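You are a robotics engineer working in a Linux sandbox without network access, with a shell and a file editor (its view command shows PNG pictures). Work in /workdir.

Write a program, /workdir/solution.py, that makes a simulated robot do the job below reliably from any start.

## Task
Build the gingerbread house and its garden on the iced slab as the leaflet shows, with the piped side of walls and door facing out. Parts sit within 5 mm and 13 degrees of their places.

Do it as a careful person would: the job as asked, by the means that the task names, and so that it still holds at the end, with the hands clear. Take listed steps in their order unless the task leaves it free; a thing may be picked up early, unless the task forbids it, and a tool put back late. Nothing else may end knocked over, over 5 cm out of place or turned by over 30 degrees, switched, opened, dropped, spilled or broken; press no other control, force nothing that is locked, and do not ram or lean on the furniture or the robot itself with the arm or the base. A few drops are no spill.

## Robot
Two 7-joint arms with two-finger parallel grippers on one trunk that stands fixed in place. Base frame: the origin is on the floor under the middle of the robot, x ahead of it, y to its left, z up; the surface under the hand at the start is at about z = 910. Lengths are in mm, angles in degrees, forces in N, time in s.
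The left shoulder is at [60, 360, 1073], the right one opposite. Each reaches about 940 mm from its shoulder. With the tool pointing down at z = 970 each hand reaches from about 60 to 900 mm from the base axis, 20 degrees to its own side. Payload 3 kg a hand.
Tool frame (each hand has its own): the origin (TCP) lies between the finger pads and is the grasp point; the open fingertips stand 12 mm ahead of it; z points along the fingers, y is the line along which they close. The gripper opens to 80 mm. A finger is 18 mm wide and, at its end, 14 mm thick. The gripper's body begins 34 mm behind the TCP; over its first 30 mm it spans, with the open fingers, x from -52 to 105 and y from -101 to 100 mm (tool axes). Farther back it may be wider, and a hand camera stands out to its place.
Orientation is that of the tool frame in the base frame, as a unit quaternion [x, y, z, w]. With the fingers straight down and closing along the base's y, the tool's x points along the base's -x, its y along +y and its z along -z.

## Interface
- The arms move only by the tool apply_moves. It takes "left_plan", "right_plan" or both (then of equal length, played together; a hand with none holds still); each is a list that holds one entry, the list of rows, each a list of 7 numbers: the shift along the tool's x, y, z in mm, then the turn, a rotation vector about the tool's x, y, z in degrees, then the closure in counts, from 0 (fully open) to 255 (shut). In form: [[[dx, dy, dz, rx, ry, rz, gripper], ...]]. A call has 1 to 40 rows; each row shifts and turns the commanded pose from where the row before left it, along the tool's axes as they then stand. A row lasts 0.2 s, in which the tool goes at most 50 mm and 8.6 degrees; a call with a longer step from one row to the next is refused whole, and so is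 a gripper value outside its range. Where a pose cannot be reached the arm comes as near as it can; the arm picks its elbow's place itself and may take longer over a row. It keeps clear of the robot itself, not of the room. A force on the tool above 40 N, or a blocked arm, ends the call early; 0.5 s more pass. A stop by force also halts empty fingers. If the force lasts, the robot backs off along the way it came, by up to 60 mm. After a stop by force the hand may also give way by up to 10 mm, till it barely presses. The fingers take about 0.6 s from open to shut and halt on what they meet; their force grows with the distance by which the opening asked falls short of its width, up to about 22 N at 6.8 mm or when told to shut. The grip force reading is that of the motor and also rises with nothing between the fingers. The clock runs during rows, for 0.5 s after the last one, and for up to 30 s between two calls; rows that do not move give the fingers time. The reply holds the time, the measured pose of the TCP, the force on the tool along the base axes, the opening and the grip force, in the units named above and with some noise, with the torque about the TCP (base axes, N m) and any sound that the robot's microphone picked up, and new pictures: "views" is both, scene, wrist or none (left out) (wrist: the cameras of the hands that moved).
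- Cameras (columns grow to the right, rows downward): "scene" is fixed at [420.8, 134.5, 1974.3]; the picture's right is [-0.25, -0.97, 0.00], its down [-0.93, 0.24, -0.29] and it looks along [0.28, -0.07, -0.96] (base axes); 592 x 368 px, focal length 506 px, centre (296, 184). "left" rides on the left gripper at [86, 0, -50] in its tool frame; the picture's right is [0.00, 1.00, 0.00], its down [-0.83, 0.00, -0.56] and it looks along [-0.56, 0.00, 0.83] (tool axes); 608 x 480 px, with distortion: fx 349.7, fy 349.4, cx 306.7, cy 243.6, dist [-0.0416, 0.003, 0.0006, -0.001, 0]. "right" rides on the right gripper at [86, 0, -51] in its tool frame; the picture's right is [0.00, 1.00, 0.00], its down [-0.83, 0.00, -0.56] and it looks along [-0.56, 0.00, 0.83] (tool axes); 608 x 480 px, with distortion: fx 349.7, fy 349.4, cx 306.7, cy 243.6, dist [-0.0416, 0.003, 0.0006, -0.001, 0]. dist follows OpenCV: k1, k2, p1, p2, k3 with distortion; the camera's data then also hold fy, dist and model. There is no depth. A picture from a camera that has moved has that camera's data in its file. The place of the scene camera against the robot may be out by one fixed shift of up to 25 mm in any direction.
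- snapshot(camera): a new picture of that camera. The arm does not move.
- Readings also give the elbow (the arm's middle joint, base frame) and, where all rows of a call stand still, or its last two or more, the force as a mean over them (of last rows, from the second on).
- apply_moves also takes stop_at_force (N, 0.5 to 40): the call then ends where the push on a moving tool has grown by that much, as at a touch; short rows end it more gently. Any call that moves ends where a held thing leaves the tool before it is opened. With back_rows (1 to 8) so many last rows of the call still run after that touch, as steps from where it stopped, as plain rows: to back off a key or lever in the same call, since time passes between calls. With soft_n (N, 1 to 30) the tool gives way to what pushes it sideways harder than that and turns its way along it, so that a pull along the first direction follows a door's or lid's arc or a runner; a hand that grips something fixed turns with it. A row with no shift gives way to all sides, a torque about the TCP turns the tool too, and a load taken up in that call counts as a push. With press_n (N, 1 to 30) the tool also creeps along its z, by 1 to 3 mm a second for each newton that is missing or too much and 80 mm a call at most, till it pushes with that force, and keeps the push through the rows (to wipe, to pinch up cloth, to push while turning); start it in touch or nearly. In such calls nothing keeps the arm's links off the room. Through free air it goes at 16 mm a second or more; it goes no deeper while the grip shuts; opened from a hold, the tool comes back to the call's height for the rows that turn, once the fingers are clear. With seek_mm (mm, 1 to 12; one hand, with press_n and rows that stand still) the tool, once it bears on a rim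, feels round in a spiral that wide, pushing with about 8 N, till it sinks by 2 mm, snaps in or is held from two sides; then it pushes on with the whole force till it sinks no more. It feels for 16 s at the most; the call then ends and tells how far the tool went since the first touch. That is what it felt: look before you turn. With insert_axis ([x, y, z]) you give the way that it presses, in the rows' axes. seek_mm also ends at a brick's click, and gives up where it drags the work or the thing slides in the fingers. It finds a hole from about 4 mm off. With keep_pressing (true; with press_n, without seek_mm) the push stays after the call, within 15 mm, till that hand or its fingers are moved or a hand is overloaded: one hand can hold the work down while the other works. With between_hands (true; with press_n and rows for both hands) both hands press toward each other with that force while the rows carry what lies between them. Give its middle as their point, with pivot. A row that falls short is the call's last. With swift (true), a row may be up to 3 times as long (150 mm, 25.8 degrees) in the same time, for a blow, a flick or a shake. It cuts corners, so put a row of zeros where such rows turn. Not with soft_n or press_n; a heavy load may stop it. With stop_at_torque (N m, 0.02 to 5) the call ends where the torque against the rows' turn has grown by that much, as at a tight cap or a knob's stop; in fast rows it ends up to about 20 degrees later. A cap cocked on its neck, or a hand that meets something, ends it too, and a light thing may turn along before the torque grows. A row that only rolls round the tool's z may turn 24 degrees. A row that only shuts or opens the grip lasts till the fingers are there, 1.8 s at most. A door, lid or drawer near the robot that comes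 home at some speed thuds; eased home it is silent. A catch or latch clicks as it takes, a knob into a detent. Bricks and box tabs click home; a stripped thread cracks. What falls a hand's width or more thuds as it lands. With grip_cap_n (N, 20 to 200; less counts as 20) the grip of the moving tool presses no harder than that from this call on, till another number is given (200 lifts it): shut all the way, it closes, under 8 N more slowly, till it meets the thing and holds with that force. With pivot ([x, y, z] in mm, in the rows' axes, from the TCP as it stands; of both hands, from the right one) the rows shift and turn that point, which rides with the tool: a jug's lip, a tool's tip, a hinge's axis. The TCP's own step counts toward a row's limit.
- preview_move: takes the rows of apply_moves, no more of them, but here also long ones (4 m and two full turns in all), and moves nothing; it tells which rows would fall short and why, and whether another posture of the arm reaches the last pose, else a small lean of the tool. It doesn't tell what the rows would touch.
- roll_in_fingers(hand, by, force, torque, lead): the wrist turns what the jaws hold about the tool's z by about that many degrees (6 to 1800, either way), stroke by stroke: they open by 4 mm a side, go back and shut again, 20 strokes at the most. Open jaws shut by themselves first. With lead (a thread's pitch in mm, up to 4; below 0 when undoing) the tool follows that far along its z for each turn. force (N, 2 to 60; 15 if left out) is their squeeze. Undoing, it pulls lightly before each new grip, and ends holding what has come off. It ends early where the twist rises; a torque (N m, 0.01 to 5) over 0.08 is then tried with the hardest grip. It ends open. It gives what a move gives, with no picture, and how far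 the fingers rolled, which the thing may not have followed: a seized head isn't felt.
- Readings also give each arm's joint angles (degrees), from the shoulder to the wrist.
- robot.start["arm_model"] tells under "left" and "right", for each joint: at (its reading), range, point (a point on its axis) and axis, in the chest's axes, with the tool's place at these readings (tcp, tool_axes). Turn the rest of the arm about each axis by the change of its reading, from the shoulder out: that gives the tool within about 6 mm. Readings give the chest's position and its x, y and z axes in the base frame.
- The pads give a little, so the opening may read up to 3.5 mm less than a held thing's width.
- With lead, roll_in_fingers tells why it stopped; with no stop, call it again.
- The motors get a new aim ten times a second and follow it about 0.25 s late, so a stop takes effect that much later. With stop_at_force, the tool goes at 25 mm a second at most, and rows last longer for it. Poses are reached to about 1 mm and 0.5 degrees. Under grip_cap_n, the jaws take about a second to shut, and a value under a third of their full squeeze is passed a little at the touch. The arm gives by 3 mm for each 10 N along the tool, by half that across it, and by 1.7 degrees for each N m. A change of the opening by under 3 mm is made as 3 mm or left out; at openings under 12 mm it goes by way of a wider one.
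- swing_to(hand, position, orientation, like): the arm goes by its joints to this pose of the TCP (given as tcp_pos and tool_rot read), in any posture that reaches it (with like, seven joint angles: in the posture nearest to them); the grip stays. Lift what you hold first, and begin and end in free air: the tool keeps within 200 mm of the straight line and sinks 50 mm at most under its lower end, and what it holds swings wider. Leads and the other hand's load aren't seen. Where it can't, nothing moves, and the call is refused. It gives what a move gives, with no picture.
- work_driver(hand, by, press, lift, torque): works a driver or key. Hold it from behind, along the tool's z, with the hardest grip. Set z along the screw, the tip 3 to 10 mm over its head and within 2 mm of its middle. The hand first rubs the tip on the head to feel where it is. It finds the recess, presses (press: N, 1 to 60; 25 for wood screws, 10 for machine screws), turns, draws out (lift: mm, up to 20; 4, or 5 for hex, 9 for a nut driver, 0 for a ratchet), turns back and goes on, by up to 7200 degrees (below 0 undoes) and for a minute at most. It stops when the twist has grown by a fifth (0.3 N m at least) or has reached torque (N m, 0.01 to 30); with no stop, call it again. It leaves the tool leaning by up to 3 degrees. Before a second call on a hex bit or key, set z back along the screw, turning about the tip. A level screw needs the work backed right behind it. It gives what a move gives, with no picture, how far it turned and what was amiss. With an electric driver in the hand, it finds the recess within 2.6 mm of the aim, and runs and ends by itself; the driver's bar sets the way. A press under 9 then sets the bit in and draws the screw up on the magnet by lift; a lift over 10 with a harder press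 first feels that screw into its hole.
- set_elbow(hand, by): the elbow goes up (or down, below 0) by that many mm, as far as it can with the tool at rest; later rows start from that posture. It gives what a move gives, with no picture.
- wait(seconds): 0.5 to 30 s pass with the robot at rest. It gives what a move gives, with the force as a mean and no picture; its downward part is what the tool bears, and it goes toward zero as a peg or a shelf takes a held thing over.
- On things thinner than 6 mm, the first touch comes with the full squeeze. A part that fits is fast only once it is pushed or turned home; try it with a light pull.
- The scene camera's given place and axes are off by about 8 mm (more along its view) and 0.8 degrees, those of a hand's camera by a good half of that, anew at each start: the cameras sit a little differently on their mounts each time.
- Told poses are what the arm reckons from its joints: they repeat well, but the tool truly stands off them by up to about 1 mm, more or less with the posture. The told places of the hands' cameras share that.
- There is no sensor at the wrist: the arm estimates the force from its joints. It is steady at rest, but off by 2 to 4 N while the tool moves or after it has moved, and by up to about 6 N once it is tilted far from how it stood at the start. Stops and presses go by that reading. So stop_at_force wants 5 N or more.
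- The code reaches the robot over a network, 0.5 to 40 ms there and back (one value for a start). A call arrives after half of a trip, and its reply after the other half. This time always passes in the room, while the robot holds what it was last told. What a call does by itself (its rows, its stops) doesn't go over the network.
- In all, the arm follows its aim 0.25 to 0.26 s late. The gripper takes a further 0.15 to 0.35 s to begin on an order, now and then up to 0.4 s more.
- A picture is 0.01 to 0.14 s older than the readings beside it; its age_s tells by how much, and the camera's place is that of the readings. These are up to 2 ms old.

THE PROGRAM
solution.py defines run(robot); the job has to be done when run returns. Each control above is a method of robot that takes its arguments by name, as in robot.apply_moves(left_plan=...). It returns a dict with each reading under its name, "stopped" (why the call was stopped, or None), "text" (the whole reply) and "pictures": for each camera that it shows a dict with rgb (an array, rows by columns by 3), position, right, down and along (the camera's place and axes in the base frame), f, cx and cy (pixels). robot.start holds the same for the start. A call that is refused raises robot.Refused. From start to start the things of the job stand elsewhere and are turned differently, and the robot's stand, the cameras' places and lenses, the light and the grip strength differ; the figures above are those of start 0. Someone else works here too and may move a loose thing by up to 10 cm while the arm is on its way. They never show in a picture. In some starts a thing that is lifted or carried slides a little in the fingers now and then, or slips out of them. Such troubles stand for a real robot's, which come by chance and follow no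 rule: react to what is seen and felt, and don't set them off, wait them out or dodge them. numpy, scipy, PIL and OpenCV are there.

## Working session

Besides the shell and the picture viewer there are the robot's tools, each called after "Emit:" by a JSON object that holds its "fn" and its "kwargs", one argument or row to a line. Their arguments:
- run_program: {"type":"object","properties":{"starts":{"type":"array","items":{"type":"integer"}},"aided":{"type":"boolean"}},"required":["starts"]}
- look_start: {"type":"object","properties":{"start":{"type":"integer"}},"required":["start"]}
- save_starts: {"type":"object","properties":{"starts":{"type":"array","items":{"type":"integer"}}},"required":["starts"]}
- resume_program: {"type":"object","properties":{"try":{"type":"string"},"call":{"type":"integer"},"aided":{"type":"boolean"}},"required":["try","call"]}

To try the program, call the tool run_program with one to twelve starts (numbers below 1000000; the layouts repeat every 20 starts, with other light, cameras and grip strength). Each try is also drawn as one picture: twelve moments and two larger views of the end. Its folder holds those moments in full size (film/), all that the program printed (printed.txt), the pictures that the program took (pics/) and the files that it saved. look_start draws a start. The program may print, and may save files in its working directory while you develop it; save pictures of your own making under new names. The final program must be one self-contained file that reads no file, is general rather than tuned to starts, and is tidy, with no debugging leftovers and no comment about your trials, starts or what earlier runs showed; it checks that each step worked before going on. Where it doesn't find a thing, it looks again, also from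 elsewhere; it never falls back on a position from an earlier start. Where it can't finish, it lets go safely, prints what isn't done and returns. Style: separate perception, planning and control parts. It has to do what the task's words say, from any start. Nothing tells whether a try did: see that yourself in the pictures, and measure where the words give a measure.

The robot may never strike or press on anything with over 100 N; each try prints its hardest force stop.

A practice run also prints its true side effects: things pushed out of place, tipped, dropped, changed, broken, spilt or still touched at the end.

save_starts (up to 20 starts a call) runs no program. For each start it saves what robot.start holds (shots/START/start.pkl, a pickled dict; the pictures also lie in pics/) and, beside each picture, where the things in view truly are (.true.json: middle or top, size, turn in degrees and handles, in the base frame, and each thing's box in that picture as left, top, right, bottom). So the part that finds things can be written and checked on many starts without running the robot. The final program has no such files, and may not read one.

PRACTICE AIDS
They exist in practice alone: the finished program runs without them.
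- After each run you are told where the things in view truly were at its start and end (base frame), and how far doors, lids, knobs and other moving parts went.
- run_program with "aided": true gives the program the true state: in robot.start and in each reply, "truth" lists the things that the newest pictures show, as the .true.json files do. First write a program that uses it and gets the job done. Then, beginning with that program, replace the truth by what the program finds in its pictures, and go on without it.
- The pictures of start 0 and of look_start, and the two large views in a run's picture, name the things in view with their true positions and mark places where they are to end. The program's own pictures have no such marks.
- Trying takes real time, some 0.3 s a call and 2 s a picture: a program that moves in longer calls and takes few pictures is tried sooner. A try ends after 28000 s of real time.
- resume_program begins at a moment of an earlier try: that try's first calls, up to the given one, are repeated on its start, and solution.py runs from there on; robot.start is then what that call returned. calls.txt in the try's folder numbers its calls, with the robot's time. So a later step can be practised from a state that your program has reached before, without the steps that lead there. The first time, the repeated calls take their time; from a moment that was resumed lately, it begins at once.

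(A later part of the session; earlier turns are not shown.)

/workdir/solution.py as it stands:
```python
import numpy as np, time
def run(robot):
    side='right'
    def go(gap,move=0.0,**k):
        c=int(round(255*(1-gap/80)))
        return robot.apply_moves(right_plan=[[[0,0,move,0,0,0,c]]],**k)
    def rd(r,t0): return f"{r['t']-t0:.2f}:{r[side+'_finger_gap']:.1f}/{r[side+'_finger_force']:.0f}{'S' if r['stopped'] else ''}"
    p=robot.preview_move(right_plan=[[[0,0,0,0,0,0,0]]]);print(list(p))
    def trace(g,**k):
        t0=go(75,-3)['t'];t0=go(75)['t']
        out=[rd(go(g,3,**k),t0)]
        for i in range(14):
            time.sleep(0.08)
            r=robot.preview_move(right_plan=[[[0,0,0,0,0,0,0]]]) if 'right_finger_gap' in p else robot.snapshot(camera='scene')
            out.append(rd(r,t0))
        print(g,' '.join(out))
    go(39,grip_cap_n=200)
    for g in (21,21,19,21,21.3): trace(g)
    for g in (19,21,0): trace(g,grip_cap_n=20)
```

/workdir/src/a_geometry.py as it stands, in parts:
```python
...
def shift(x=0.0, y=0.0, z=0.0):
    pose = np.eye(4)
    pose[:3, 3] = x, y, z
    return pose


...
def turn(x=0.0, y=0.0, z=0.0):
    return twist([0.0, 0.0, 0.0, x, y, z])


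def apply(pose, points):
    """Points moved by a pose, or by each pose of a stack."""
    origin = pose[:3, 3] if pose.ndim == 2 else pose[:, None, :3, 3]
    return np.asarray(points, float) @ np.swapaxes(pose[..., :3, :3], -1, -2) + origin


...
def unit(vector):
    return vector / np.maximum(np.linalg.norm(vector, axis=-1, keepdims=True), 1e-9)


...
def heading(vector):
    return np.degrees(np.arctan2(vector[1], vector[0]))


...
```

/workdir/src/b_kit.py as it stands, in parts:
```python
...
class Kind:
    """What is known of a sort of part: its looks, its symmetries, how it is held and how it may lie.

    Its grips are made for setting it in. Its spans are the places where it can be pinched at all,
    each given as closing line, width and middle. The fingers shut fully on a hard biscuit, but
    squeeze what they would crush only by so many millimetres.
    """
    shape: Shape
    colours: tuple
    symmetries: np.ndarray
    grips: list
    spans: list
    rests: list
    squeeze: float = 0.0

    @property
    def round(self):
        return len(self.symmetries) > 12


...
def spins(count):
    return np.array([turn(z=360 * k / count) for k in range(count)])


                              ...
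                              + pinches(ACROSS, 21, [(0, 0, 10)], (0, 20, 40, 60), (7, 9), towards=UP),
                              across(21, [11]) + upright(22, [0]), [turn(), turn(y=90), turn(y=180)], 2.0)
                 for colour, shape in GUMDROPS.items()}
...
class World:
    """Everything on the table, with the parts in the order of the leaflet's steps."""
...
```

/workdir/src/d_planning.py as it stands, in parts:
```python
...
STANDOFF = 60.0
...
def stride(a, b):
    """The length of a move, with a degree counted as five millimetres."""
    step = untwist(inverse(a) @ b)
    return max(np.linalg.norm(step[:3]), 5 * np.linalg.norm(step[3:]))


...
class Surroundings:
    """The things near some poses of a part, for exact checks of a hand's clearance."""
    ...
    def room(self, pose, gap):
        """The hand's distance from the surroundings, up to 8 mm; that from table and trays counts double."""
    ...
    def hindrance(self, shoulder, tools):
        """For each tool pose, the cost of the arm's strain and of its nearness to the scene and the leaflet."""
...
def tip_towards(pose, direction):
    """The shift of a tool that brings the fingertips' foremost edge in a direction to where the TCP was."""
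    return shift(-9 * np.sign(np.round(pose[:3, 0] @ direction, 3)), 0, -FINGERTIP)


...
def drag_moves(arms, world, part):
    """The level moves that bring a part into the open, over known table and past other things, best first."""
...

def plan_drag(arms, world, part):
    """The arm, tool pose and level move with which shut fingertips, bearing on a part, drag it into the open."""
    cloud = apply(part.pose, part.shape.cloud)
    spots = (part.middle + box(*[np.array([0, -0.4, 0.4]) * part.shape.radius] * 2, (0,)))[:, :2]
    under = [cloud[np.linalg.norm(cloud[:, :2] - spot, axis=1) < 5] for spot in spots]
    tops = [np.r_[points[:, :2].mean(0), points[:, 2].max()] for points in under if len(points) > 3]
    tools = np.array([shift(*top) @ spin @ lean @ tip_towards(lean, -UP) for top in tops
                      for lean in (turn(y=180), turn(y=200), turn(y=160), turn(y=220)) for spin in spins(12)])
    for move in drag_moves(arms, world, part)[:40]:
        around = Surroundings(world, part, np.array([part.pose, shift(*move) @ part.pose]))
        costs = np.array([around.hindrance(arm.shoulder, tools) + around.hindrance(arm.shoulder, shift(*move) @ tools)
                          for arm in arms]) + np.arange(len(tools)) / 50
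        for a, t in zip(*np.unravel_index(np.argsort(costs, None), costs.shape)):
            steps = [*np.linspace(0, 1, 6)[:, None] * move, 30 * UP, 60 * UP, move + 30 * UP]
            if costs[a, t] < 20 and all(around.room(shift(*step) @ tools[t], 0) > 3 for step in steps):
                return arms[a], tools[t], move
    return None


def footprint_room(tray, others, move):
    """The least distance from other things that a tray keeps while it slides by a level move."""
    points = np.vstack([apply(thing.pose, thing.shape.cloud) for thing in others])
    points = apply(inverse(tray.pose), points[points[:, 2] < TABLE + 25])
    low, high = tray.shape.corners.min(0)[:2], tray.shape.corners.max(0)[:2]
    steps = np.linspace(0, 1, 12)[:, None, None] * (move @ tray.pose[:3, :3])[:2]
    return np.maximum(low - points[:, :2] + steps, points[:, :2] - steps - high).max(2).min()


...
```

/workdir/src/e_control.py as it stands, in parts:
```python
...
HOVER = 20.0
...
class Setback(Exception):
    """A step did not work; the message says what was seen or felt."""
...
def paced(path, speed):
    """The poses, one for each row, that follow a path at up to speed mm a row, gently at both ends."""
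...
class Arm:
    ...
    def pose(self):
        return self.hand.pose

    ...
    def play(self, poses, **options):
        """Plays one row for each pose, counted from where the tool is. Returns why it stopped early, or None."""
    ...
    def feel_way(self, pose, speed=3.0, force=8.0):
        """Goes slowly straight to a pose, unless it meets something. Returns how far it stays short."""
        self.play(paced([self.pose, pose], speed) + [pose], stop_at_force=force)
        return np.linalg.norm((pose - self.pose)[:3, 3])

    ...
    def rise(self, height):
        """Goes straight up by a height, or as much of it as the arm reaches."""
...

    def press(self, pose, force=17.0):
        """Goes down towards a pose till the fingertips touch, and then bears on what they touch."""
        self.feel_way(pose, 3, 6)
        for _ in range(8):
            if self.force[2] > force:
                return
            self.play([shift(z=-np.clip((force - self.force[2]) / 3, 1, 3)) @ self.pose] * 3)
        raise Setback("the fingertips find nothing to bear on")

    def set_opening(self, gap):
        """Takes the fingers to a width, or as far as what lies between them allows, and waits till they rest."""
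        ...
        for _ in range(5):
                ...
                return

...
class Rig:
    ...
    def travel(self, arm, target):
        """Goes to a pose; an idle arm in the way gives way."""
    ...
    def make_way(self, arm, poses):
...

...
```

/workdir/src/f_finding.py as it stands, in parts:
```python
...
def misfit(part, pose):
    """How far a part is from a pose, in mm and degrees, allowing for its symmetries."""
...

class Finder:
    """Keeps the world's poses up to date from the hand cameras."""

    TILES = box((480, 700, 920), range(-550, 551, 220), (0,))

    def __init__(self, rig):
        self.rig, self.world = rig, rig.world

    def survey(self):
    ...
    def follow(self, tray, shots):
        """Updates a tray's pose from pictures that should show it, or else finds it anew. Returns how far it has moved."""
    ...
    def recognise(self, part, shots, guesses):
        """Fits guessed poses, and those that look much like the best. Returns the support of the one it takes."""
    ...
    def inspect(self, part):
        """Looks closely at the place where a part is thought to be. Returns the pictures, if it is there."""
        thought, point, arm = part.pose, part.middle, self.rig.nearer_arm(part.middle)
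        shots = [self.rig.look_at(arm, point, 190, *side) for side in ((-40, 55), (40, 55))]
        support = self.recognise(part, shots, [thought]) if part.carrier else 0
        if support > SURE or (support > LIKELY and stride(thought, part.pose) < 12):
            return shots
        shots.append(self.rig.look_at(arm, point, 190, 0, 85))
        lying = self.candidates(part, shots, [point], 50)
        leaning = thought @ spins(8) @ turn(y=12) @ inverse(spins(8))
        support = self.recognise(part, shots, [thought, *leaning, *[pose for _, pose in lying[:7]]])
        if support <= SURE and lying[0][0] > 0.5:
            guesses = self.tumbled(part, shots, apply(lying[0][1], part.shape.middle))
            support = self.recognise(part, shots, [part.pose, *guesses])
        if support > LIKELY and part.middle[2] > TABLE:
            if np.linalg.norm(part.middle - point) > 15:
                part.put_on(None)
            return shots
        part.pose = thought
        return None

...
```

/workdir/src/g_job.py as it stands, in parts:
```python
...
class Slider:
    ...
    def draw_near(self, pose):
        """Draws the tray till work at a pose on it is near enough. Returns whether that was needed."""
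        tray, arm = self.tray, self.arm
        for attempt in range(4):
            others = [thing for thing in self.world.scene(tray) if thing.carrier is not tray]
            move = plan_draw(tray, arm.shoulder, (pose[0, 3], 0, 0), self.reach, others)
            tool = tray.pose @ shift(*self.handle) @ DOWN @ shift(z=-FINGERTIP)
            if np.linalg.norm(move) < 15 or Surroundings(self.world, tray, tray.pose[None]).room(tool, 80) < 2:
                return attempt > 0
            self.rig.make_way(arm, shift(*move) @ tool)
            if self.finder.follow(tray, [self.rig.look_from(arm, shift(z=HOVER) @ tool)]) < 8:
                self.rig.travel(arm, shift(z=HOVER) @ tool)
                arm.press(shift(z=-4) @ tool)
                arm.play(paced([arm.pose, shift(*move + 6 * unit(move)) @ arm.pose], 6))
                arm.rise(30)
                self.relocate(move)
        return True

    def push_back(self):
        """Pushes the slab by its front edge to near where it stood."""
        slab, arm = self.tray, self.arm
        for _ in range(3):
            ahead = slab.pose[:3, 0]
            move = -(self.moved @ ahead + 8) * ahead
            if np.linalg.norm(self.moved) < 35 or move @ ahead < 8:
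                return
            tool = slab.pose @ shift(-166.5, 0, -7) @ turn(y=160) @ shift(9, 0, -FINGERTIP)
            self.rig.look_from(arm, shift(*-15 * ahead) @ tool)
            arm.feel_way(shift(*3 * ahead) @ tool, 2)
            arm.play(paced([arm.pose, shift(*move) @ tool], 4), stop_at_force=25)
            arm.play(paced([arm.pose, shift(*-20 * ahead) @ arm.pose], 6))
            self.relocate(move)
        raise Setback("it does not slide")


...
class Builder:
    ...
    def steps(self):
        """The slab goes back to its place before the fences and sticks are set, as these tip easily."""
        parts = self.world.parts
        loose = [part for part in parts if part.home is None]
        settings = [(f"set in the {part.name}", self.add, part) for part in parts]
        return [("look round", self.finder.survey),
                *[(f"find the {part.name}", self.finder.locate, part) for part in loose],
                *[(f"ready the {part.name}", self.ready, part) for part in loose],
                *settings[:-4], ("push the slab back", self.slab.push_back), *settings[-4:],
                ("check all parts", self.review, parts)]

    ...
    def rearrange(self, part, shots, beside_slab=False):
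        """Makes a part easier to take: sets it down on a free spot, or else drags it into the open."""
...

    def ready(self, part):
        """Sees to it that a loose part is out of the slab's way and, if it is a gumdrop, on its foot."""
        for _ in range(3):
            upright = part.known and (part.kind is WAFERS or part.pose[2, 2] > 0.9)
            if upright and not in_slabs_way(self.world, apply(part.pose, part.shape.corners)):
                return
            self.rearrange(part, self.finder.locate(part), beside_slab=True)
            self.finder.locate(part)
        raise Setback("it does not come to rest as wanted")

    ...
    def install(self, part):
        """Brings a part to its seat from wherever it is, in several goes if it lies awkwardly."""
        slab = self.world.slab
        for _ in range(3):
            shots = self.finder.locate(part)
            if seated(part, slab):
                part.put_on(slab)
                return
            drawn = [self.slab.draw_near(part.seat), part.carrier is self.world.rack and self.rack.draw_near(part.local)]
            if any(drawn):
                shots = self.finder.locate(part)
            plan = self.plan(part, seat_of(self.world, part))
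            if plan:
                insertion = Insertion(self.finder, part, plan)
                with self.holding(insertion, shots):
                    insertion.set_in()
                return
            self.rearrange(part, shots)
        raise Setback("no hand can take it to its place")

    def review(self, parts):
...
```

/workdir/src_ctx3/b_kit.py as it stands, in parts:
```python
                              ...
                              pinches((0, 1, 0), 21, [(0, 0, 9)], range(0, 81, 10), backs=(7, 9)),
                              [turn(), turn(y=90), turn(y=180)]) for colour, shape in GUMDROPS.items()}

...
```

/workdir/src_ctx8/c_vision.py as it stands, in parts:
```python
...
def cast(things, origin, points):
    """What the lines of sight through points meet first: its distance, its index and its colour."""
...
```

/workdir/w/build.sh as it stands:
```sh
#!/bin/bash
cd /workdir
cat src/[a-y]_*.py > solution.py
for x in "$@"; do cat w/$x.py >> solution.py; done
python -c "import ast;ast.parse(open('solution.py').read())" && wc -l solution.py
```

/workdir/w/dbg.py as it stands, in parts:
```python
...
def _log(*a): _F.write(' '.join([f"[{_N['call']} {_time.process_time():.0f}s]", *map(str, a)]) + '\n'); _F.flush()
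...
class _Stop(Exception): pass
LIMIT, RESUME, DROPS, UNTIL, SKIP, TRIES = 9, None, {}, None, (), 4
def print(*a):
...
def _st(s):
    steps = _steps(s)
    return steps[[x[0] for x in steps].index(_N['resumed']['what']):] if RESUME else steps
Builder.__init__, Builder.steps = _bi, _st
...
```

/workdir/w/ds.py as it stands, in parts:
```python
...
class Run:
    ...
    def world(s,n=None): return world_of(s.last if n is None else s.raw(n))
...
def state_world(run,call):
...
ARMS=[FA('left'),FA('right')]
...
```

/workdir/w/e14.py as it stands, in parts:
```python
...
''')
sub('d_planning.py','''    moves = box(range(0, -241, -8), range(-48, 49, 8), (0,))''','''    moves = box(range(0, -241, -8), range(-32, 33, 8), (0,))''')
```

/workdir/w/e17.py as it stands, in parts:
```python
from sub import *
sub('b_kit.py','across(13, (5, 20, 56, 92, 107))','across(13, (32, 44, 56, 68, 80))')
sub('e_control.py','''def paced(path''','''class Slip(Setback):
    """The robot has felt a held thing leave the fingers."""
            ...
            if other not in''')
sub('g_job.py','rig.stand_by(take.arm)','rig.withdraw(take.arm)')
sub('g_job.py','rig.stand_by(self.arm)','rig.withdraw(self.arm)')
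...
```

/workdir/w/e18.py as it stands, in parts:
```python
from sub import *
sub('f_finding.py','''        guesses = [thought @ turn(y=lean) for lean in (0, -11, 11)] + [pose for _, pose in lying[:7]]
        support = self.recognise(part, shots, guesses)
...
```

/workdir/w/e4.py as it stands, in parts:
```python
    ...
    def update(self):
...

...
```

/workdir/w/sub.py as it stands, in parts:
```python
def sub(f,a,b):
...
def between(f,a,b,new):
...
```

```bash
cd /workdir && cp -r src src_ctx11 && cd w && cat > e19.py <<'EOF'
from sub import *
sub('b_kit.py', "[turn(), turn(y=90), turn(y=180)], 2.0)", "[turn(), turn(y=90), turn(y=180)])")
sub('b_kit.py', """The fingers shut fully on a hard biscuit, but
    squeeze what they would crush only by so many millimetres.""", """The fingers shut on most parts with a capped
    force, but squeeze what even that would crush only by so many millimetres.""")
sub('e_control.py', "self.feel_way(pose, 3, 6)", "self.feel_way(pose, 1.2, 6)")
sub('g_job.py', """                self.rig.travel(arm, shift(z=HOVER) @ tool)
                arm.press(""", """                self.rig.travel(arm, shift(z=HOVER) @ tool)
                arm.follow([shift(z=6) @ tool], 6)
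                arm.press(""")
sub('g_job.py', """            arm.feel_way(shift(*3 * ahead) @ tool, 2)
            arm.play(paced([arm.pose, shift(*move) @ tool], 4), stop_at_force=25)
            arm.play(paced([arm.pose, shift(*-20 * ahead) @ arm.pose], 6))
""", """            arm.feel_way(shift(*move - UP) @ tool, 2.5, 25)
            arm.play(paced([arm.pose, shift(*-20 * ahead) @ arm.pose], 3))
""")
sub('g_job.py', "np.linalg.norm(self.moved) < 35", "np.linalg.norm(self.moved) < 42")
sub('g_job.py', """                *settings[:-4], ("push the slab back", self.slab.push_back), *settings[-4:],
                ("check all parts", self.review, parts)]""", """                *settings[:-4], ("push the slab back", self.slab.push_back), ("check the house", self.review, parts[:-4]),
                *settings[-4:], ("check all parts", self.review, parts)]""")
between('d_planning.py', "def plan_drag(", "def footprint_room(", '''def plan_stroke(arms, world, part, tools, move):
    """The arm, the tool pose (of the given ones) and the move with which shut fingertips come down and go along."""
    around = Surroundings(world, part, np.array([part.pose, shift(*move) @ part.pose]))
    costs = np.array([around.hindrance(arm.shoulder, tools) + around.hindrance(arm.shoulder, shift(*move) @ tools)
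                      for arm in arms]) + np.arange(len(tools)) / 50
    steps = [*np.linspace(0, 1, 6)[:, None] * move, 30 * UP, 60 * UP, move + 30 * UP]
    for a, t in zip(*np.unravel_index(np.argsort(costs, None), costs.shape)):
        if costs[a, t] < 20 and all(around.room(shift(*step) @ tools[t], 0) > 3 for step in steps):
            return arms[a], tools[t], move
    return None


def plan_drag(arms, world, part):
    """The stroke with which the fingertips, bearing on a part, drag it into the open."""
    cloud = apply(part.pose, part.shape.cloud)
    spots = (part.middle + box(*[np.array([0, -0.4, 0.4]) * part.shape.radius] * 2, (0,)))[:, :2]
    under = [cloud[np.linalg.norm(cloud[:, :2] - spot, axis=1) < 5] for spot in spots]
    tops = [np.r_[points[:, :2].mean(0), points[:, 2].max()] for points in under if len(points) > 3]
    tools = np.array([shift(*top) @ spin @ lean @ tip_towards(lean, -UP) for top in tops
                      for lean in (turn(y=180), turn(y=200), turn(y=160), turn(y=220)) for spin in spins(12)])
    strokes = (plan_stroke(arms, world, part, tools, move) for move in drag_moves(arms, world, part)[:40])
    return next(filter(None, strokes), None)


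def plan_nudge(arms, world, part):
    """The stroke that pushes a part, which leans in its slot, back onto its foot."""
    top = 0.8 * part.shape.corners[:, 2].max() * UP
    move = (apply(world.slab.pose @ part.seat, top) - apply(part.pose, top)) * (1, 1, 0)
    way = unit(move)
    start = apply(part.pose, top) - 100 * way
    start += (min(cast([part], start, start + way[None])[0][0], 100) - 9) * way
    leans = [turn(z=heading(way)) @ turn(y=tilt) @ spin for tilt in range(160, 119, -10) for spin in spins(2)]
    tools = np.array([shift(*start + aside * np.cross(way, UP)) @ lean @ tip_towards(lean, way)
                      for aside in (0, -8, 8) for lean in leans])
    return plan_stroke(arms, world, part, tools, move + 7.5 * way)


''')
sub('f_finding.py', """class Finder:""", '''def leaning(part, slab):
    """Whether a part's foot is in its slot, as it should be, while its top has tipped to one side."""
    seat = slab.pose @ part.seat
    return stride(shift(*seat[:3, 3]), shift(*part.pose[:3, 3])) < 4 and misfit(part, seat)[1] < 25 and seat[2, 2] > 0.99


class Finder:''')
sub('f_finding.py', """        leaning = thought @ spins(8) @ turn(y=12) @ inverse(spins(8))
        support = self.recognise(part, shots, [thought, *leaning, """, """        tipped = thought @ spins(8) @ turn(y=12) @ inverse(spins(8))
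        support = self.recognise(part, shots, [thought, *tipped, """)
sub('g_job.py', '''    def ready(self, part):''', '''    def nudge(self, part):
        """Pushes a part that leans in its slot upright with the shut fingertips."""
        plan = plan_nudge(self.rig.arms, self.world, part)
        if not plan:
            raise Setback("it leans, and no hand can get at it")
        arm, tool, move = plan
        self.rig.make_way(arm, tool)
        self.rig.travel(arm, shift(z=STANDOFF) @ tool)
        arm.set_opening(0)
        if arm.feel_way(tool, 5) < 3:
            arm.feel_way(shift(*move) @ tool, 1)
            arm.feel_way(tool, 2)
            part.local = part.seat
        arm.rise(STANDOFF)

    def ready(self, part):''')
sub('g_job.py', """                return
            self.rearrange(part, shots)
        raise Setback("no hand can take it to its place")""", """                return
            if leaning(part, slab):
                self.nudge(part)
            else:
                self.rearrange(part, shots)
        raise Setback("no hand can take it to its place")""")
EOF
python e19.py && cat ds.py | head -60
```

```text
"loads the shots that dbg.py saved in a run folder"
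from lib import *
def world_of(d):
    w=World();names={t.name:t for t in [w.slab,w.rack,w.board,w.backdrop,*w.parts]}
    for n,(p,c) in d['world'].items(): names[n].local=p
    for n,(p,c) in d['world'].items():
        if c in names: names[n].put_on(names[c])
    return w
class Run:
        s.d={int(f[-7:-4]):f for f in glob.glob(f'/workdir/runs/{path}/s[0-9]*.pkl')}
        s.cams={'left':Camera(),'right':Camera()}
        s.last=s.raw(max(s.d))
        for c,(m,g) in zip(s.cams.values(),s.last['mounts']): c.mount.value=m;c.gains=g
    def raw(s,n): return pickle.load(open(s.d[n],'rb'))
    def world(s,n=None): return world_of(s.last if n is None else s.raw(n))
    def shot(s,n):
        d=s.raw(n);p=dict(d['picture']);p['rgb']=cv2.imdecode(d['jpg'],1)
        sh=Shot(p,s.cams[d['side']],[Thing('hand',hand_shape(round(g)),pose=q) for g,q in d['hands']]);sh.n=n
        return sh
def crop(shot,point,h=60,scale=3,things=(),img=None):
    im=np.uint8(shot.rgb[:,:,::-1]) if img is None else np.uint8(np.dstack([img]*3)*255)
    im=cv2.resize(im,None,fx=scale,fy=scale,interpolation=cv2.INTER_CUBIC)
    for t in things:
        for c in t.colours:
            l,_=outline(t,c,[],shot.pose[:3,3])
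            for p in shot.project(apply(t.pose,l)): cv2.circle(im,tuple(np.int32((p+.5)*scale)),1,(255,0,255),-1)
    c=np.int32(shot.project(np.array(point,float))*scale);H=h*scale
    im=cv2.copyMakeBorder(im,H,H,H,H,0);c=np.clip(c,0,[im.shape[1]-2*H,im.shape[0]-2*H])
    return cv2.rotate(im[c[1]:c[1]+2*H,c[0]:c[0]+2*H],cv2.ROTATE_180)
def recal(st):
    r=Run(f'008_start{st}');m,P=pickle.load(open('recal.pkl','rb'))[st]
    for k,c in r.cams.items(): c.mount.value=m[k]
    w=r.world();w.slab.pose=P
    return r,w
def plan_view(shot,frame,xr,yr,z,s=3,shape=None):
    a=np.arange(yr[1],yr[0],-1/s);b=np.arange(xr[1],xr[0],-1/s);A,B=np.meshgrid(a,b)
    uv=shot.project(apply(frame,np.dstack([B,A,A*0+z]))).astype('f4')
    im=np.uint8(np.clip(cv2.remap(shot.rgb,uv[...,0],uv[...,1],cv2.INTER_CUBIC),0,255))[:,:,::-1].copy()
    for v in range(int(yr[0])//20*20+20,int(yr[1]),20): x=int((yr[1]-v)*s);cv2.putText(im,str(v),(x-10,im.shape[0]-12),0,.35,(255,0,0));cv2.line(im,(x,im.shape[0]-8),(x,im.shape[0]),(255,0,0))
    for v in range(int(xr[0])//20*20+20,int(xr[1]),20): y=int((xr[1]-v)*s);cv2.putText(im,str(v),(9,y+3),0,.35,(255,0,0));cv2.line(im,(0,y),(8,y),(255,0,0))
    if shape:
        for c,p in shape.pieces:
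            cv2.polylines(im,[cv2.convexHull(np.int32(np.c_[(yr[1]-p[:,1])*s,(xr[1]-p[:,0])*s]))],True,(0,255,0),1)
    return im
def refit_tray(w,tray,shots):
    parts=w.load(tray);pieces=[(c,apply(p.local,k)) for p in parts for c,k in p.shape.pieces]
    t=Thing('t',Shape(tray.shape.pieces+pieces),('brown','green'),tray.pose);u=Unknown(t,[10,10,.5,0,0,4]);fit([u],shots,[],(8,4,3,2));tray.pose=t.pose
    t.colours=('wood','brown','green');u2=Unknown(t,[.01]*6);fit([u2],shots,[],(4,2));return u,u2
def state_world(run,call):
    d=pickle.load(open(f'/workdir/runs/{run}/st{call:04d}.pkl','rb'));w=World();names={t.name:t for t in [w.slab,w.rack,w.board,w.backdrop,*w.parts]}
    for n,(p,c) in d['world'].items(): names[n].local,names[n].carrier=p,names.get(c)
    return w
class FA:
    def __init__(s,side): s.side=side;s.shoulder=np.array([60,360 if side=='left' else -360,1073.])
ARMS=[FA('left'),FA('right')]
def show(plan): return [f'{h.arm.side} g{h.grip.cost:.1f} c{h.cost:.1f} gap{h.gap} {h.part[:3,3]} z{h.tool[:3,2]}' for h in plan] if plan else None
```

```bash
cd /workdir && w/build.sh && cd w && cat lib.py | head -20 && cat > t52.py <<'EOF'
from ds import *
for run,call in (('028_start144',866),('028_start155',807),('028_start143',793),('028_start140',860),('028_start149',786),('028_start144',1050)):
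    f=min(glob.glob(f'/workdir/runs/{run}/st*.pkl'),key=lambda f:abs(int(f[-8:-4])-call))
    w=state_world(run,int(f[-8:-4]))
    for name,lean in (('door',turn(y=-14)),('chimney',turn(x=-14)),('chimney',turn(y=14)),('left stick',turn(y=14)),('right fence',turn(y=14)),('star gable',turn(y=-10)),('left side wall',turn(y=-10))):
        p=[q for q in w.parts if q.name==name][0]
        if p.carrier is not w.slab: continue
        old=p.local;p.local=shift(z=.8)@p.seat@lean
        t=time.time();r=plan_nudge(ARMS,w,p)
        print(run,f[-8:-4],name,leaning(p,w.slab),r and (r[0].side,(inverse(w.slab.pose)@r[1])[:3,3],(inverse(w.slab.pose)@r[1])[:3,2],r[2]),f'{time.time()-t:.1f}')
        p.local=old
EOF
python t52.py; ls ../runs/028_start144/st*; grep "=====" ../runs/028_start144/log.txt | tail -8
```

```text
2317 solution.py
import glob,pickle,json,time,sys
src=''.join(open(f).read() for f in sorted(glob.glob('/workdir/src/[a-y]_*.py')))
import types
S=types.ModuleType('S');sys.modules['S']=S;exec(compile(src,'S','exec'),S.__dict__)
globals().update({k:v for k,v in S.__dict__.items() if not k.startswith('__')})
np.set_printoptions(precision=2,suppress=True,linewidth=170)
def load(pat): return [pickle.load(open(f,'rb')) for f in sorted(glob.glob(pat))]
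def mkshot(p,cam,gap=80):
    s=Shot(p,cam);s.hands=[Thing('hand',hand_shape(round(p.get('gap',gap))),pose=s.told@inverse(CAMERA_IN_TOOL))];return s
def draw(shot,unknowns,scale=2,crop=None,rot=True):
    im=cv2.resize(np.uint8(shot.rgb[:,:,::-1]),None,fx=scale,fy=scale,interpolation=cv2.INTER_CUBIC)
    for u in unknowns:
        for m in u.matches:
            if m.shot is not shot: continue
            for p,r in zip(shot.project(apply(u.thing.pose,m.local)),m.residuals()):
                cv2.circle(im,tuple(np.int32((p+.5)*scale-.5+.5)),1,(0,255,0) if abs(r)<.6 else (255,255,0) if abs(r)<1.2 else (255,0,255),-1)
    if crop is not None:
        c=np.int32(shot.project(crop[0])*scale);h=crop[1];im=cv2.copyMakeBorder(im,h,h,h,h,0);c=np.clip(c,0,[im.shape[1]-2*h,im.shape[0]-2*h]);im=im[c[1]:c[1]+2*h,c[0]:c[0]+2*h]
    return cv2.rotate(im,cv2.ROTATE_180) if rot else im
def tile(ims,cols,out):
028_start144 0866 door True ('left', array([-90.76,   0.  ,  32.43]), array([ 0.77, -0.  , -0.64]), array([17.14,  1.18,  0.  ])) 0.3
028_start144 0866 chimney True None 0.0
028_start144 0866 chimney True None 0.0
028_start144 0866 star gable True None 0.1
028_start144 0866 left side wall True None 0.0
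028_start155 0807 door True ('left', array([-90.76,   0.  ,  32.43]), array([ 0.77, -0.  , -0.64]), array([17.1,  1.6,  0. ])) 0.0
028_start155 0807 chimney True None 0.0
028_start155 0807 chimney True None 0.0
028_start155 0807 star gable True None 0.1
028_start155 0807 left side wall True None 0.0
028_start143 0793 door True ('right', array([-90.68,   0.  ,  29.82]), array([ 0.87,  0.  , -0.5 ]), array([17.17, -0.57,  0.  ])) 0.1
028_start143 0793 chimney True None 0.0
028_start143 0793 chimney True None 0.0
028_start143 0793 star gable True None 0.1
028_start143 0793 left side wall True None 0.0
028_start140 0860 door True ('right', array([-90.76,  -8.  ,  32.43]), array([ 0.77,  0.  , -0.64]), array([17.16,  0.66,  0.  ])) 0.1
028_start140 0860 chimney True None 0.0
028_start140 0860 chimney True None 0.0
028_start140 0860 star gable True None 0.1
028_start140 0860 left side wall True None 0.0
028_start149 0786 door True ('right', array([-90.76,  -0.  ,  32.43]), array([ 0.77,  0.  , -0.64]), array([17.14, -1.16,  0.  ])) 0.0
028_start149 0786 chimney True None 0.0
028_start149 0786 chimney True None 0.0
028_start149 0786 star gable True None 0.1
028_start149 0786 left side wall True None 0.0
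028_start144 1050 door True None 0.1
028_start144 1050 chimney True None 0.0
028_start144 1050 chimney True None 0.0
028_start144 1050 left stick True None 0.0
028_start144 1050 right fence True ('right', array([-115.86,  -82.  ,   30.5 ]), array([-0.34, -0.  , -0.94]), array([-14.82,  -1.04,   0.  ])) 0.0
028_start144 1050 star gable True None 0.1
028_start144 1050 left side wall True None 0.0
../runs/028_start144/st0000.pkl
../runs/028_start144/st0025.pkl
../runs/028_start144/st0095.pkl
../runs/028_start144/st0101.pkl
../runs/028_start144/st0107.pkl
../runs/028_start144/st0113.pkl
../runs/028_start144/st0145.pkl
../runs/028_start144/st0216.pkl
../runs/028_start144/st0262.pkl
../runs/028_start144/st0312.pkl
../runs/028_start144/st0365.pkl
../runs/028_start144/st0408.pkl
../runs/028_start144/st0467.pkl
../runs/028_start144/st0506.pkl
../runs/028_start144/st0554.pkl
../runs/028_start144/st0609.pkl
../runs/028_start144/st0651.pkl
../runs/028_start144/st0715.pkl
../runs/028_start144/st0765.pkl
../runs/028_start144/st0810.pkl
../runs/028_start144/st0858.pkl
../runs/028_start144/st0866.pkl
../runs/028_start144/st0912.pkl
../runs/028_start144/st0959.pkl
../runs/028_start144/st1005.pkl
../runs/028_start144/st1050.pkl
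../runs/028_start144/st1071.pkl
../runs/028_start144/st1091.pkl
../runs/028_start144/st1111.pkl
[866 227s] ===== set in the right fence
[912 233s] ===== set in the left fence
[959 240s] ===== set in the left stick
[1005 244s] ===== set in the right stick
[1050 249s] ===== check all parts
[1071 322s] ===== check all parts
[1091 395s] ===== check all parts
[1111 468s] ===== check all parts
```

```bash
cd /workdir && sed -i "s/index(_N\['resumed'\]\['what'\])/index(FROM or _N['resumed']['what'])/; s/^LIMIT, RESUME, DROPS, UNTIL, SKIP, TRIES = 9, None, {}, None, (), 4/LIMIT, RESUME, DROPS, UNTIL, SKIP, TRIES, FROM = 9, None, {}, None, (), 4, None/" w/dbg.py && cat > w/x.py <<'EOF'
RESUME='028_start144/st0866.pkl'
FROM='check the house'
UNTIL='right fence'
EOF
w/build.sh dbg x
```

```text
2440 solution.py
```

Emit:
{"fn": "resume_program", "kwargs": {
  "try": "028_start144",
  "call": 866,
  "aided": true
}}

```text
start 144: the program ran to its end; ended at 1514 s after 52 calls; force stops 0; side effects: none; picture: runs/034_start144/film.png
truly, at the start (base frame, mm): iced cake slab middle [732.0, 19.0, 919.0], turned -89.0 degrees; plain gable wall middle [782.0, 429.0, 968.0], turned -84.0 degrees; star gable wall middle [737.0, 425.0, 968.0], turned -84.0 degrees; gingerbread side wall middle [692.0, 420.0, 950.0], turned -84.0 degrees; gingerbread roof panel middle [775.0, -180.0, 944.0], turned -90.0 degrees; gingerbread fence middle [603.0, 411.0, 941.0], turned -84.0 degrees; peppermint stick middle [667.0, -175.0, 953.0], turned -90.0 degrees; gingerbread side wall middle [648.0, 416.0, 950.0], turned -84.0 degrees; gingerbread roof panel middle [775.0, -265.0, 944.0], turned -90.0 degrees; gingerbread fence middle [558.0, 407.0, 941.0],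 turned -84.0 degrees; peppermint stick middle [667.0, -225.0, 953.0], turned -90.0 degrees; wafer roll middle [547.0, -461.0, 916.0], turned 52.0 degrees; chocolate door middle [646.0, 280.0, 947.0], turned -84.0 degrees; gingerbread chimney middle [667.0, -355.0, 977.0], turned -90.0 degrees; green tree biscuit middle [795.0, 295.0, 956.0], turned -84.0 degrees; white tree biscuit middle [720.0, 287.0, 961.0], turned -84.0 degrees
truly, at the end (base frame, mm): iced cake slab middle [720.0, 27.0, 919.0], turned -86.0 degrees; plain gable wall middle [806.0, 33.0, 966.0], turned -86.0 degrees; star gable wall middle [722.0, 26.0, 966.0], turned -86.0 degrees; gingerbread side wall middle [761.0, 76.0, 948.0], turned -176.0 degrees; gingerbread roof panel middle [763.0, 69.0, 1003.0], turned -86.0 degrees; gingerbread fence middle [603.0, 411.0, 941.0], turned -84.0 degrees; peppermint stick middle [667.0, -175.0, 953.0], turned -90.0 degrees; gingerbread side wall middle [767.0, -16.0, 948.0], turned 4.0 degrees; gingerbread roof panel middle [767.0, -10.0, 1003.0], turned -86.0 degrees; gingerbread fence middle [558.0, 407.0, 941.0], turned -84.0 degrees; peppermint stick middle [667.0, -225.0, 953.0], turned -90.0 degrees; wafer roll middle [764.0, 30.0, 1014.0], turned -86.0 degrees; chocolate door middle [712.0, 26.0, 945.0], turned -86.0 degrees; gingerbread chimney middle [780.0, -55.0, 975.0], turned -86.0 degrees; green tree biscuit middle [678.0, 118.0, 954.0], turned -86.0 degrees; white tree biscuit middle [678.0, 119.0, 959.0], turned 4.0 degrees
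1 prints; ['Setback (check the house): no hand can take it as it lies.']
```

```bash
cd /workdir && cut -c1-220 runs/034_start144/log.txt | sed 's/ size .*//; s/  */ /g' | grep -v "IN PLACE.*True" | tail -40; tail -22 runs/034_start144/moves.txt | cut -c1-200
```

```text
[879 9s] fit [260, 261, 262, 263, 264, 265] door 0/11+7/36+8/34+4/56+9/36+0/7 d[-0.44 2.08 0.93 -4.05 -6.84 -4.94] slab 258/275+265/282+262/270+275/285+259/268+236/247 d[ 0.01 -0.04 -0. 0. -0. 0. ]
[879 9s] IN PLACE door False [0.25 1.74] [-0.01 -0.09 -0.23] belief-truth [ 4.59 -0.03 -0.23]
[879 10s] fit [260, 261, 262, 263, 264, 265] right roof panel 44/64+38/54+195/213+110/158+129/166+226/271 d[-0.53 -0.42 0.24 1.49 0.24 0.04] slab 255/264+257/269+249/255+264/273+247/253+235/238 d[-0. 0.07 -0. 
[879 12s] fit [260, 261, 262, 263, 264, 265] left roof panel 269/287+193/204+138/162+167/205+12/42+24/38 d[ 0.01 0.74 0.23 -1.18 -0.22 0.14] slab 254/264+257/269+249/255+264/273+246/253+235/238 d[-0.03 -0.11 -0. -
[879 13s] fit [260, 261, 262, 263, 264, 265] wafer roll 92/95+46/49+51/58+34/41+41/44+86/88 d[-0.25 -0.13 -0.25 -1.06 -0.02 0.09] slab 255/264+258/269+249/255+264/273+246/253+234/238 d[-0.01 0.07 -0. 0. -0. 0
[879 14s] fit [260, 261, 262, 263, 264, 265] green tree 35/50+94/110+57/70+75/109+48/72+26/38 d[ 0.57 1.06 -0.34 -0.03 -0.16 0.49] slab 255/264+260/277+250/260+267/280+248/258+234/238 d[ 0.02 -0.02 -0. -0. -0. 
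[879 15s] fit [260, 261, 262, 263, 264, 265] white tree 31/37+18/29+33/38+24/37+32/51+14/44 d[-2.28 -0.07 0.58 -0.16 3.46 -0.01] slab 255/263+261/278+250/260+267/280+248/258+232/236 d[ 0.01 -0.01 -0. 0. -0. -0
[879 16s] fit [260, 261, 262, 263, 264, 265] red gumdrop 17/17+17/18+17/19+18/18+24/24+22/22 d[-0.45 0.21 0.07 -0.12 2.87 1.17] slab 254/262+253/270+244/254+260/273+242/253+234/238 d[ 0. 0. -0. 0. -0. 0.]
[879 17s] fit [260, 261, 262, 263, 264, 265] green gumdrop 22/25+21/25+21/31+25/29+20/27+29/35 d[-0.77 0.31 0.26 3.69 3.88 1.37] slab 251/259+246/263+238/248+255/268+236/248+236/243 d[ 0. 0. -0. 0. -0. 0.]
[879 18s] fit [260, 261, 262, 263, 264, 265] yellow gumdrop 22/24+22/24+21/24+25/29+23/26+19/25 d[-0.62 0.17 -0.2 3.03 2.15 -0.36] slab 252/258+247/264+238/248+252/265+236/248+240/247 d[-0.01 -0. -0. -0. -0. 
[884 19s] recognise [266, 267] door 0.86 22/74 17/36 19/37 42/50 23/26 33/48 57/66 38/50 23/28 21/27 [708.21 25.58 944.02] x [0.95 0.06 0.29] z [-0.29 -0.06 0.96] belief-truth [ 1.21 -0.42 -0.98]
[884 23s] plan door NONE
[884 27s] plan door NONE
[884 32s] plan door NONE
[884 64s] PRINT Setback (check the house): no hand can take it as it lies.
[884 64s] ===== check the house
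[899 66s] fit [268, 269, 270, 271, 272, 273] slab 239/251+256/270+252/265+262/279+249/265+247/276 d[-0.1 0.12 -0. -0. -0. 0. ]
[899 67s] fit [268, 269, 270, 271, 272, 273] plain gable 28/31+31/33+18/19+12/15+26/28+3/11 d[-0.17 -0.05 0.17 0.03 0.1 -0.15] slab 238/251+256/270+252/265+263/279+249/265+247/276 d[-0.01 0.01 -0. -0. -0. 0
[899 68s] fit [268, 269, 270, 271, 272, 273] star gable 6/8+56/56+74/82+85/85+63/71+0/27 d[ 0.09 0.01 -0.11 -0.05 0.11 -0.05] slab 238/251+256/270+252/265+263/279+249/265+247/276 d[ 0.02 -0.01 -0. -0. -0. -0. 
[899 69s] fit [268, 269, 270, 271, 272, 273] left side wall 34/34+24/24+0/0+0/0+0/0+0/0 d[-0.26 0.09 0.59 0.77 0.22 -0.05] slab 239/251+257/271+252/265+263/279+249/265+247/276 d[-0.01 -0. -0. -0. -0. 0. ]
[899 70s] fit [268, 269, 270, 271, 272, 273] right side wall 0/0+0/0+0/0+0/0+5/5+22/24 d[-0.06 -0.01 0.13 -0.83 -0.14 -0.08] slab 239/251+257/271+252/265+263/279+249/265+247/276 d[ 0. 0.01 -0. -0. -0. 0. ]
[899 71s] fit [268, 269, 270, 271, 272, 273] chimney 15/30+35/41+83/92+111/127+74/86+89/118 d[ 0.04 -0.06 -0.12 -0.16 0.07 -0.05] slab 239/251+257/271+252/265+263/279+249/265+243/267 d[-0.02 -0.02 -0. -0. -0. -0
[899 72s] fit [268, 269, 270, 271, 272, 273] door 22/32+25/30+24/37+31/43+28/35+22/22 d[-1.39 -0.11 0.4 -2. 2.89 -0.15] slab 235/250+250/257+239/248+254/267+235/248+238/275 d[ 0.03 0.02 -0. -0. -0. 0. ]
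[899 72s] IN PLACE door False [ 4.87 14.09] [-4.83 -0.28 -0.58] belief-truth [-0.32 -0.44 -0.58]
[899 74s] fit [268, 269, 270, 271, 272, 273] right roof panel 57/66+17/48+195/213+106/156+135/166+222/248 d[ 0.02 0.08 -0.21 0.15 -0.05 0. ] slab 236/250+250/257+239/248+252/264+235/248+239/275 d[-0.03 0.03 -0. 
[899 75s] fit [268, 269, 270, 271, 272, 273] left roof panel 298/319+200/211+140/162+165/203+11/42+22/44 d[ 0.05 -0.11 -0.07 -0.08 0.04 -0.03] slab 235/249+250/257+239/248+252/264+235/248+239/275 d[ 0.02 -0.12 -0. -
[899 76s] fit [268, 269, 270, 271, 272, 273] wafer roll 101/101+73/76+52/57+37/41+39/44+77/78 d[-0.09 -0.03 -0.09 0.34 -0.04 0.07] slab 235/249+250/257+239/248+253/264+235/248+238/275 d[-0.03 0.05 -0. -0. -0. 
[899 78s] fit [268, 269, 270, 271, 272, 273] green tree 32/38+92/108+51/68+74/111+48/68+24/36 d[-0.05 -0.07 0.02 -0.24 0.05 0.18] slab 236/250+246/248+239/248+250/262+234/243+239/275 d[ 0.04 0.02 -0. -0. -0. 
[899 79s] fit [268, 269, 270, 271, 272, 273] white tree 31/36+21/30+33/38+25/37+33/51+34/50 d[ 0.12 0.16 -0. 0.14 -0.19 0.22] slab 235/249+247/249+239/248+251/262+236/248+238/275 d[-0.02 0.01 -0. -0. -0. -0
[899 80s] fit [268, 269, 270, 271, 272, 273] red gumdrop 23/23+19/19+19/21+18/19+20/21+15/15 d[ 0. -0.12 -0.02 -1.9 0.32 2.18] slab 237/251+249/251+239/248+250/262+235/247+238/275 d[ 0.02 0. -0. -0. -0. 
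[899 80s] fit [268, 269, 270, 271, 272, 273] green gumdrop 22/25+26/29+25/37+21/24+18/24+19/28 d[ 0.05 0.07 -0.22 2.22 1.67 -4.5 ] slab 238/252+248/250+238/247+250/262+233/244+238/273 d[ 0.01 0.01 -0. -0. -0. 
[899 81s] fit [268, 269, 270, 271, 272, 273] yellow gumdrop 24/25+24/25+21/25+23/26+23/26+21/27 d[ 0.12 -0.07 0.13 -0.03 -0.88 -1.14] slab 239/252+248/250+238/247+250/262+232/244+238/273 d[-0.01 -0.02 -0. -0. -0. 
[906 83s] recognise [274, 275] door 0.83 49/59 25/45 24/25 26/31 [707.61 25.45 944.63] x [0.96 0.06 0.27] z [-0.27 -0.03 0.96] belief-truth [ 0.61 -0.55 -0.37]
[906 87s] plan door NONE
[909 88s] opening left 0 0.0 27.2
[910 88s] feel left short 0.6 [ 2.4 0.4 -0.2]
[911 88s] feel left short 1.5 [ 0.7 -0.2 -0.8]
[912 88s] feel left short 1.0 [ 3.9 0.3 -2.9]
[918 88s] recognise [276, 277] door 0.87 73/84 35/46 9/17 9/12 [712.3 25.11 944.77] x [ 1. 0.03 -0. ] z [ 0. -0.01 1. ] belief-truth [ 0.3 -0.89 -0.23]
[918 88s] END 1513.5
885 left 17 [ 0.47 -0.91  0.2  -0.1  -0.08 -0.11] [ 692.1  137.  1176. ] [2.5 0.2 0. ] 79.8 0.1 [ 41  23 -29  75  12  84 -62] 
887 left 12 [-0.05 -0.03  0.36  0.21 -0.11 -0.22] [ 589.9  103.4 1152.5] [2.4 0.9 1. ] 79.8 0.2 [ 54  -2 -28 111   0  59  -4] 
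889 left 14 [ 0.02 -0.11  0.07  0.16 -0.03  0.2 ] [ 658.8  -10.1 1118.8] [-0.3  1.3  2.4] 79.8 0.1 [ 55  32 -32  72  16  80  54] 
891 left 20 [ 1.   -0.6  -2.3  -0.23  0.    0.11] [ 389.   499.4 1172.3] [1.4 0.2 0.1] 79.8 0.0 [ 38 -55 -42 136 -33  91  10] 
892 right 21 [ 0.04 -0.74  1.67 -0.01  0.08 -0.18] [ 651.2   45.2 1117.2] [ 0.4 -0.1  2.7] 80.1 0.0 [-110  -44  121   66   36   87   33] 
894 right 21 [ 1.1   1.3  -0.8   0.    0.    0.46] [ 388.9 -498.7 1170.8] [0.7 0.9 1.5] 80.1 0.1 [-46 -39  18 138  11  80 -34] 
896 right 19 [ 1.42  1.79 -1.04 -0.55  0.05 -0.34] [ 630.4  -24.3 1104.1] [-1.7 -0.9  1.9] 80.1 0.1 [ 18  13  14 100  -3  56   2] 
898 right 12 [ 0.21  0.14 -0.83 -0.13  0.04  0.12] [ 703.3  -44.5 1119.7] [0.4 0.6 2.6] 80.1 0.2 [ 14  32  17  67  -8  82 -45] 
900 right 20 [ 1.2   0.6   0.3   0.11 -0.23  0.23] [ 388.8 -499.4 1169.7] [2.6 1.4 1.5] 80.1 0.2 [-16 -37  -6 139  -4  78 -19] 
901 left 19 [-0.42  1.46 -0.02 -0.12 -0.12 -0.41] [ 683.5   68.6 1089.5] [2.7 1.9 0.7] 79.8 0.1 [ 63  34 -52  81  28  77 -50] 
903 left 19 [-1.9   1.5  -1.2   0.11  0.    0.46] [ 391.9  501.5 1171.2] [ 3.6 -0.5  2.7] 79.8 0.0 [ 39 -55 -42 136 -34  91  10] 
905 left 20 [-1.47  0.71 -0.21  0.15 -0.14  0.07] [ 686.6   20.9 1050.8] [-0.6  0.7 -1. ] 79.8 0.1 [18 31 15 78 -9 71 48] 
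907 left 30 [ 0.39  0.48 -0.32  0.03 -0.13 -0.16] [ 678.9   21.1 1027.7] [ 2.3  1.4 -2.4] 79.8 0.0 [  -2   27   38   98  -39   50 -118] 
908 left 1 [-0.  0.  0. -0. -0. -0.] [ 678.9   21.1 1027.7] [ 2.2  1.6 -2.3] 0.0 27.3 [  -2   27   38   98  -39   50 -118] 
909 left 1 [ 0.03  0.   -0.09 -0.   -0.   -0.  ] [ 678.9   21.1 1027.8] [ 2.1  1.4 -2.3] 0.0 27.2 [  -2   27   38   98  -39   50 -118] 
910 left 14 [ 0.18  0.57 -0.08  0.03 -0.13 -0.16] [678.8  21.  967.4] [ 2.4  0.4 -0.2] 0.0 27.2 [   0   32   35  100  -44   45 -114] 
911 left 17 [-1.12  0.31 -0.98  0.06  0.1   0.2 ] [692.6  23.2 967.8] [ 0.7 -0.2 -0.8] 0.0 27.6 [   1   33   34   97  -44   45 -115] 
912 left 9 [0.26 0.81 0.48 0.06 0.1  0.2 ] [679.1  20.8 966.9] [ 3.9  0.3 -2.9] 0.0 26.9 [   1   32   34  100  -44   44 -114] 
913 left 7 [-0.38 -0.55  0.08  0.02 -0.   -0.11] [ 678.7   21.3 1026.7] [ 2.6  0.9 -4.3] 0.0 27.4 [  -1   27   37   98  -39   50 -118] 
914 left 21 [-0.37 -0.49 -0.45  0.08 -0.24 -0.26] [ 700.2   44.7 1051.6] [ 3.  -0.1  0.5] 0.0 26.8 [  8  33  24  78 -13  71 -27] 
915 left 1 [-0.  0.  0.  0.  0.  0.] [ 700.2   44.7 1051.6] [2.8 0.  0.6] 80.1 0.1 [  8  33  24  78 -13  71 -27] 
917 left 15 [-0.51  0.17  0.07 -0.11  0.06  0.18] [ 664.3   13.7 1090. ] [ 0.6  0.2 -1.4] 80.1 0.1 [20 27 14 79 -7 74 48] 
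```

```bash
cd /workdir && sed -i 's/shift(\*part.pose\[:3, 3\])) < 4 and misfit/shift(*part.pose[:3, 3])) < 6 and misfit/' src/f_finding.py && grep -n "def leaning" -A4 src/f_finding.py && cat > w/rdrop.py <<'EOF'
LIMIT=26
_run2=run
def run(robot):
    rng=np.random.default_rng(int(abs(np.sum(robot.start['left_joint angles'])+np.sum(robot.start['right_tcp_pos']))*10)+int(np.asarray(robot.start['pictures']['left']['rgb']).sum()))
    names=[p.name for p in World().parts]
    DROPS.update({names[k]:int(rng.uniform(60,220)) for k in rng.choice(18,5,replace=False)})
    _log('DROPS',DROPS)
    _run2(robot)
EOF
w/build.sh dbg rdrop
```

```text
72:def leaning(part, slab):
73-    """Whether a part's foot is in its slot, as it should be, while its top has tipped to one side."""
74-    seat = slab.pose @ part.seat
75-    return stride(shift(*seat[:3, 3]), shift(*part.pose[:3, 3])) < 6 and misfit(part, seat)[1] < 25 and seat[2, 2] > 0.99
76-
2445 solution.py
```

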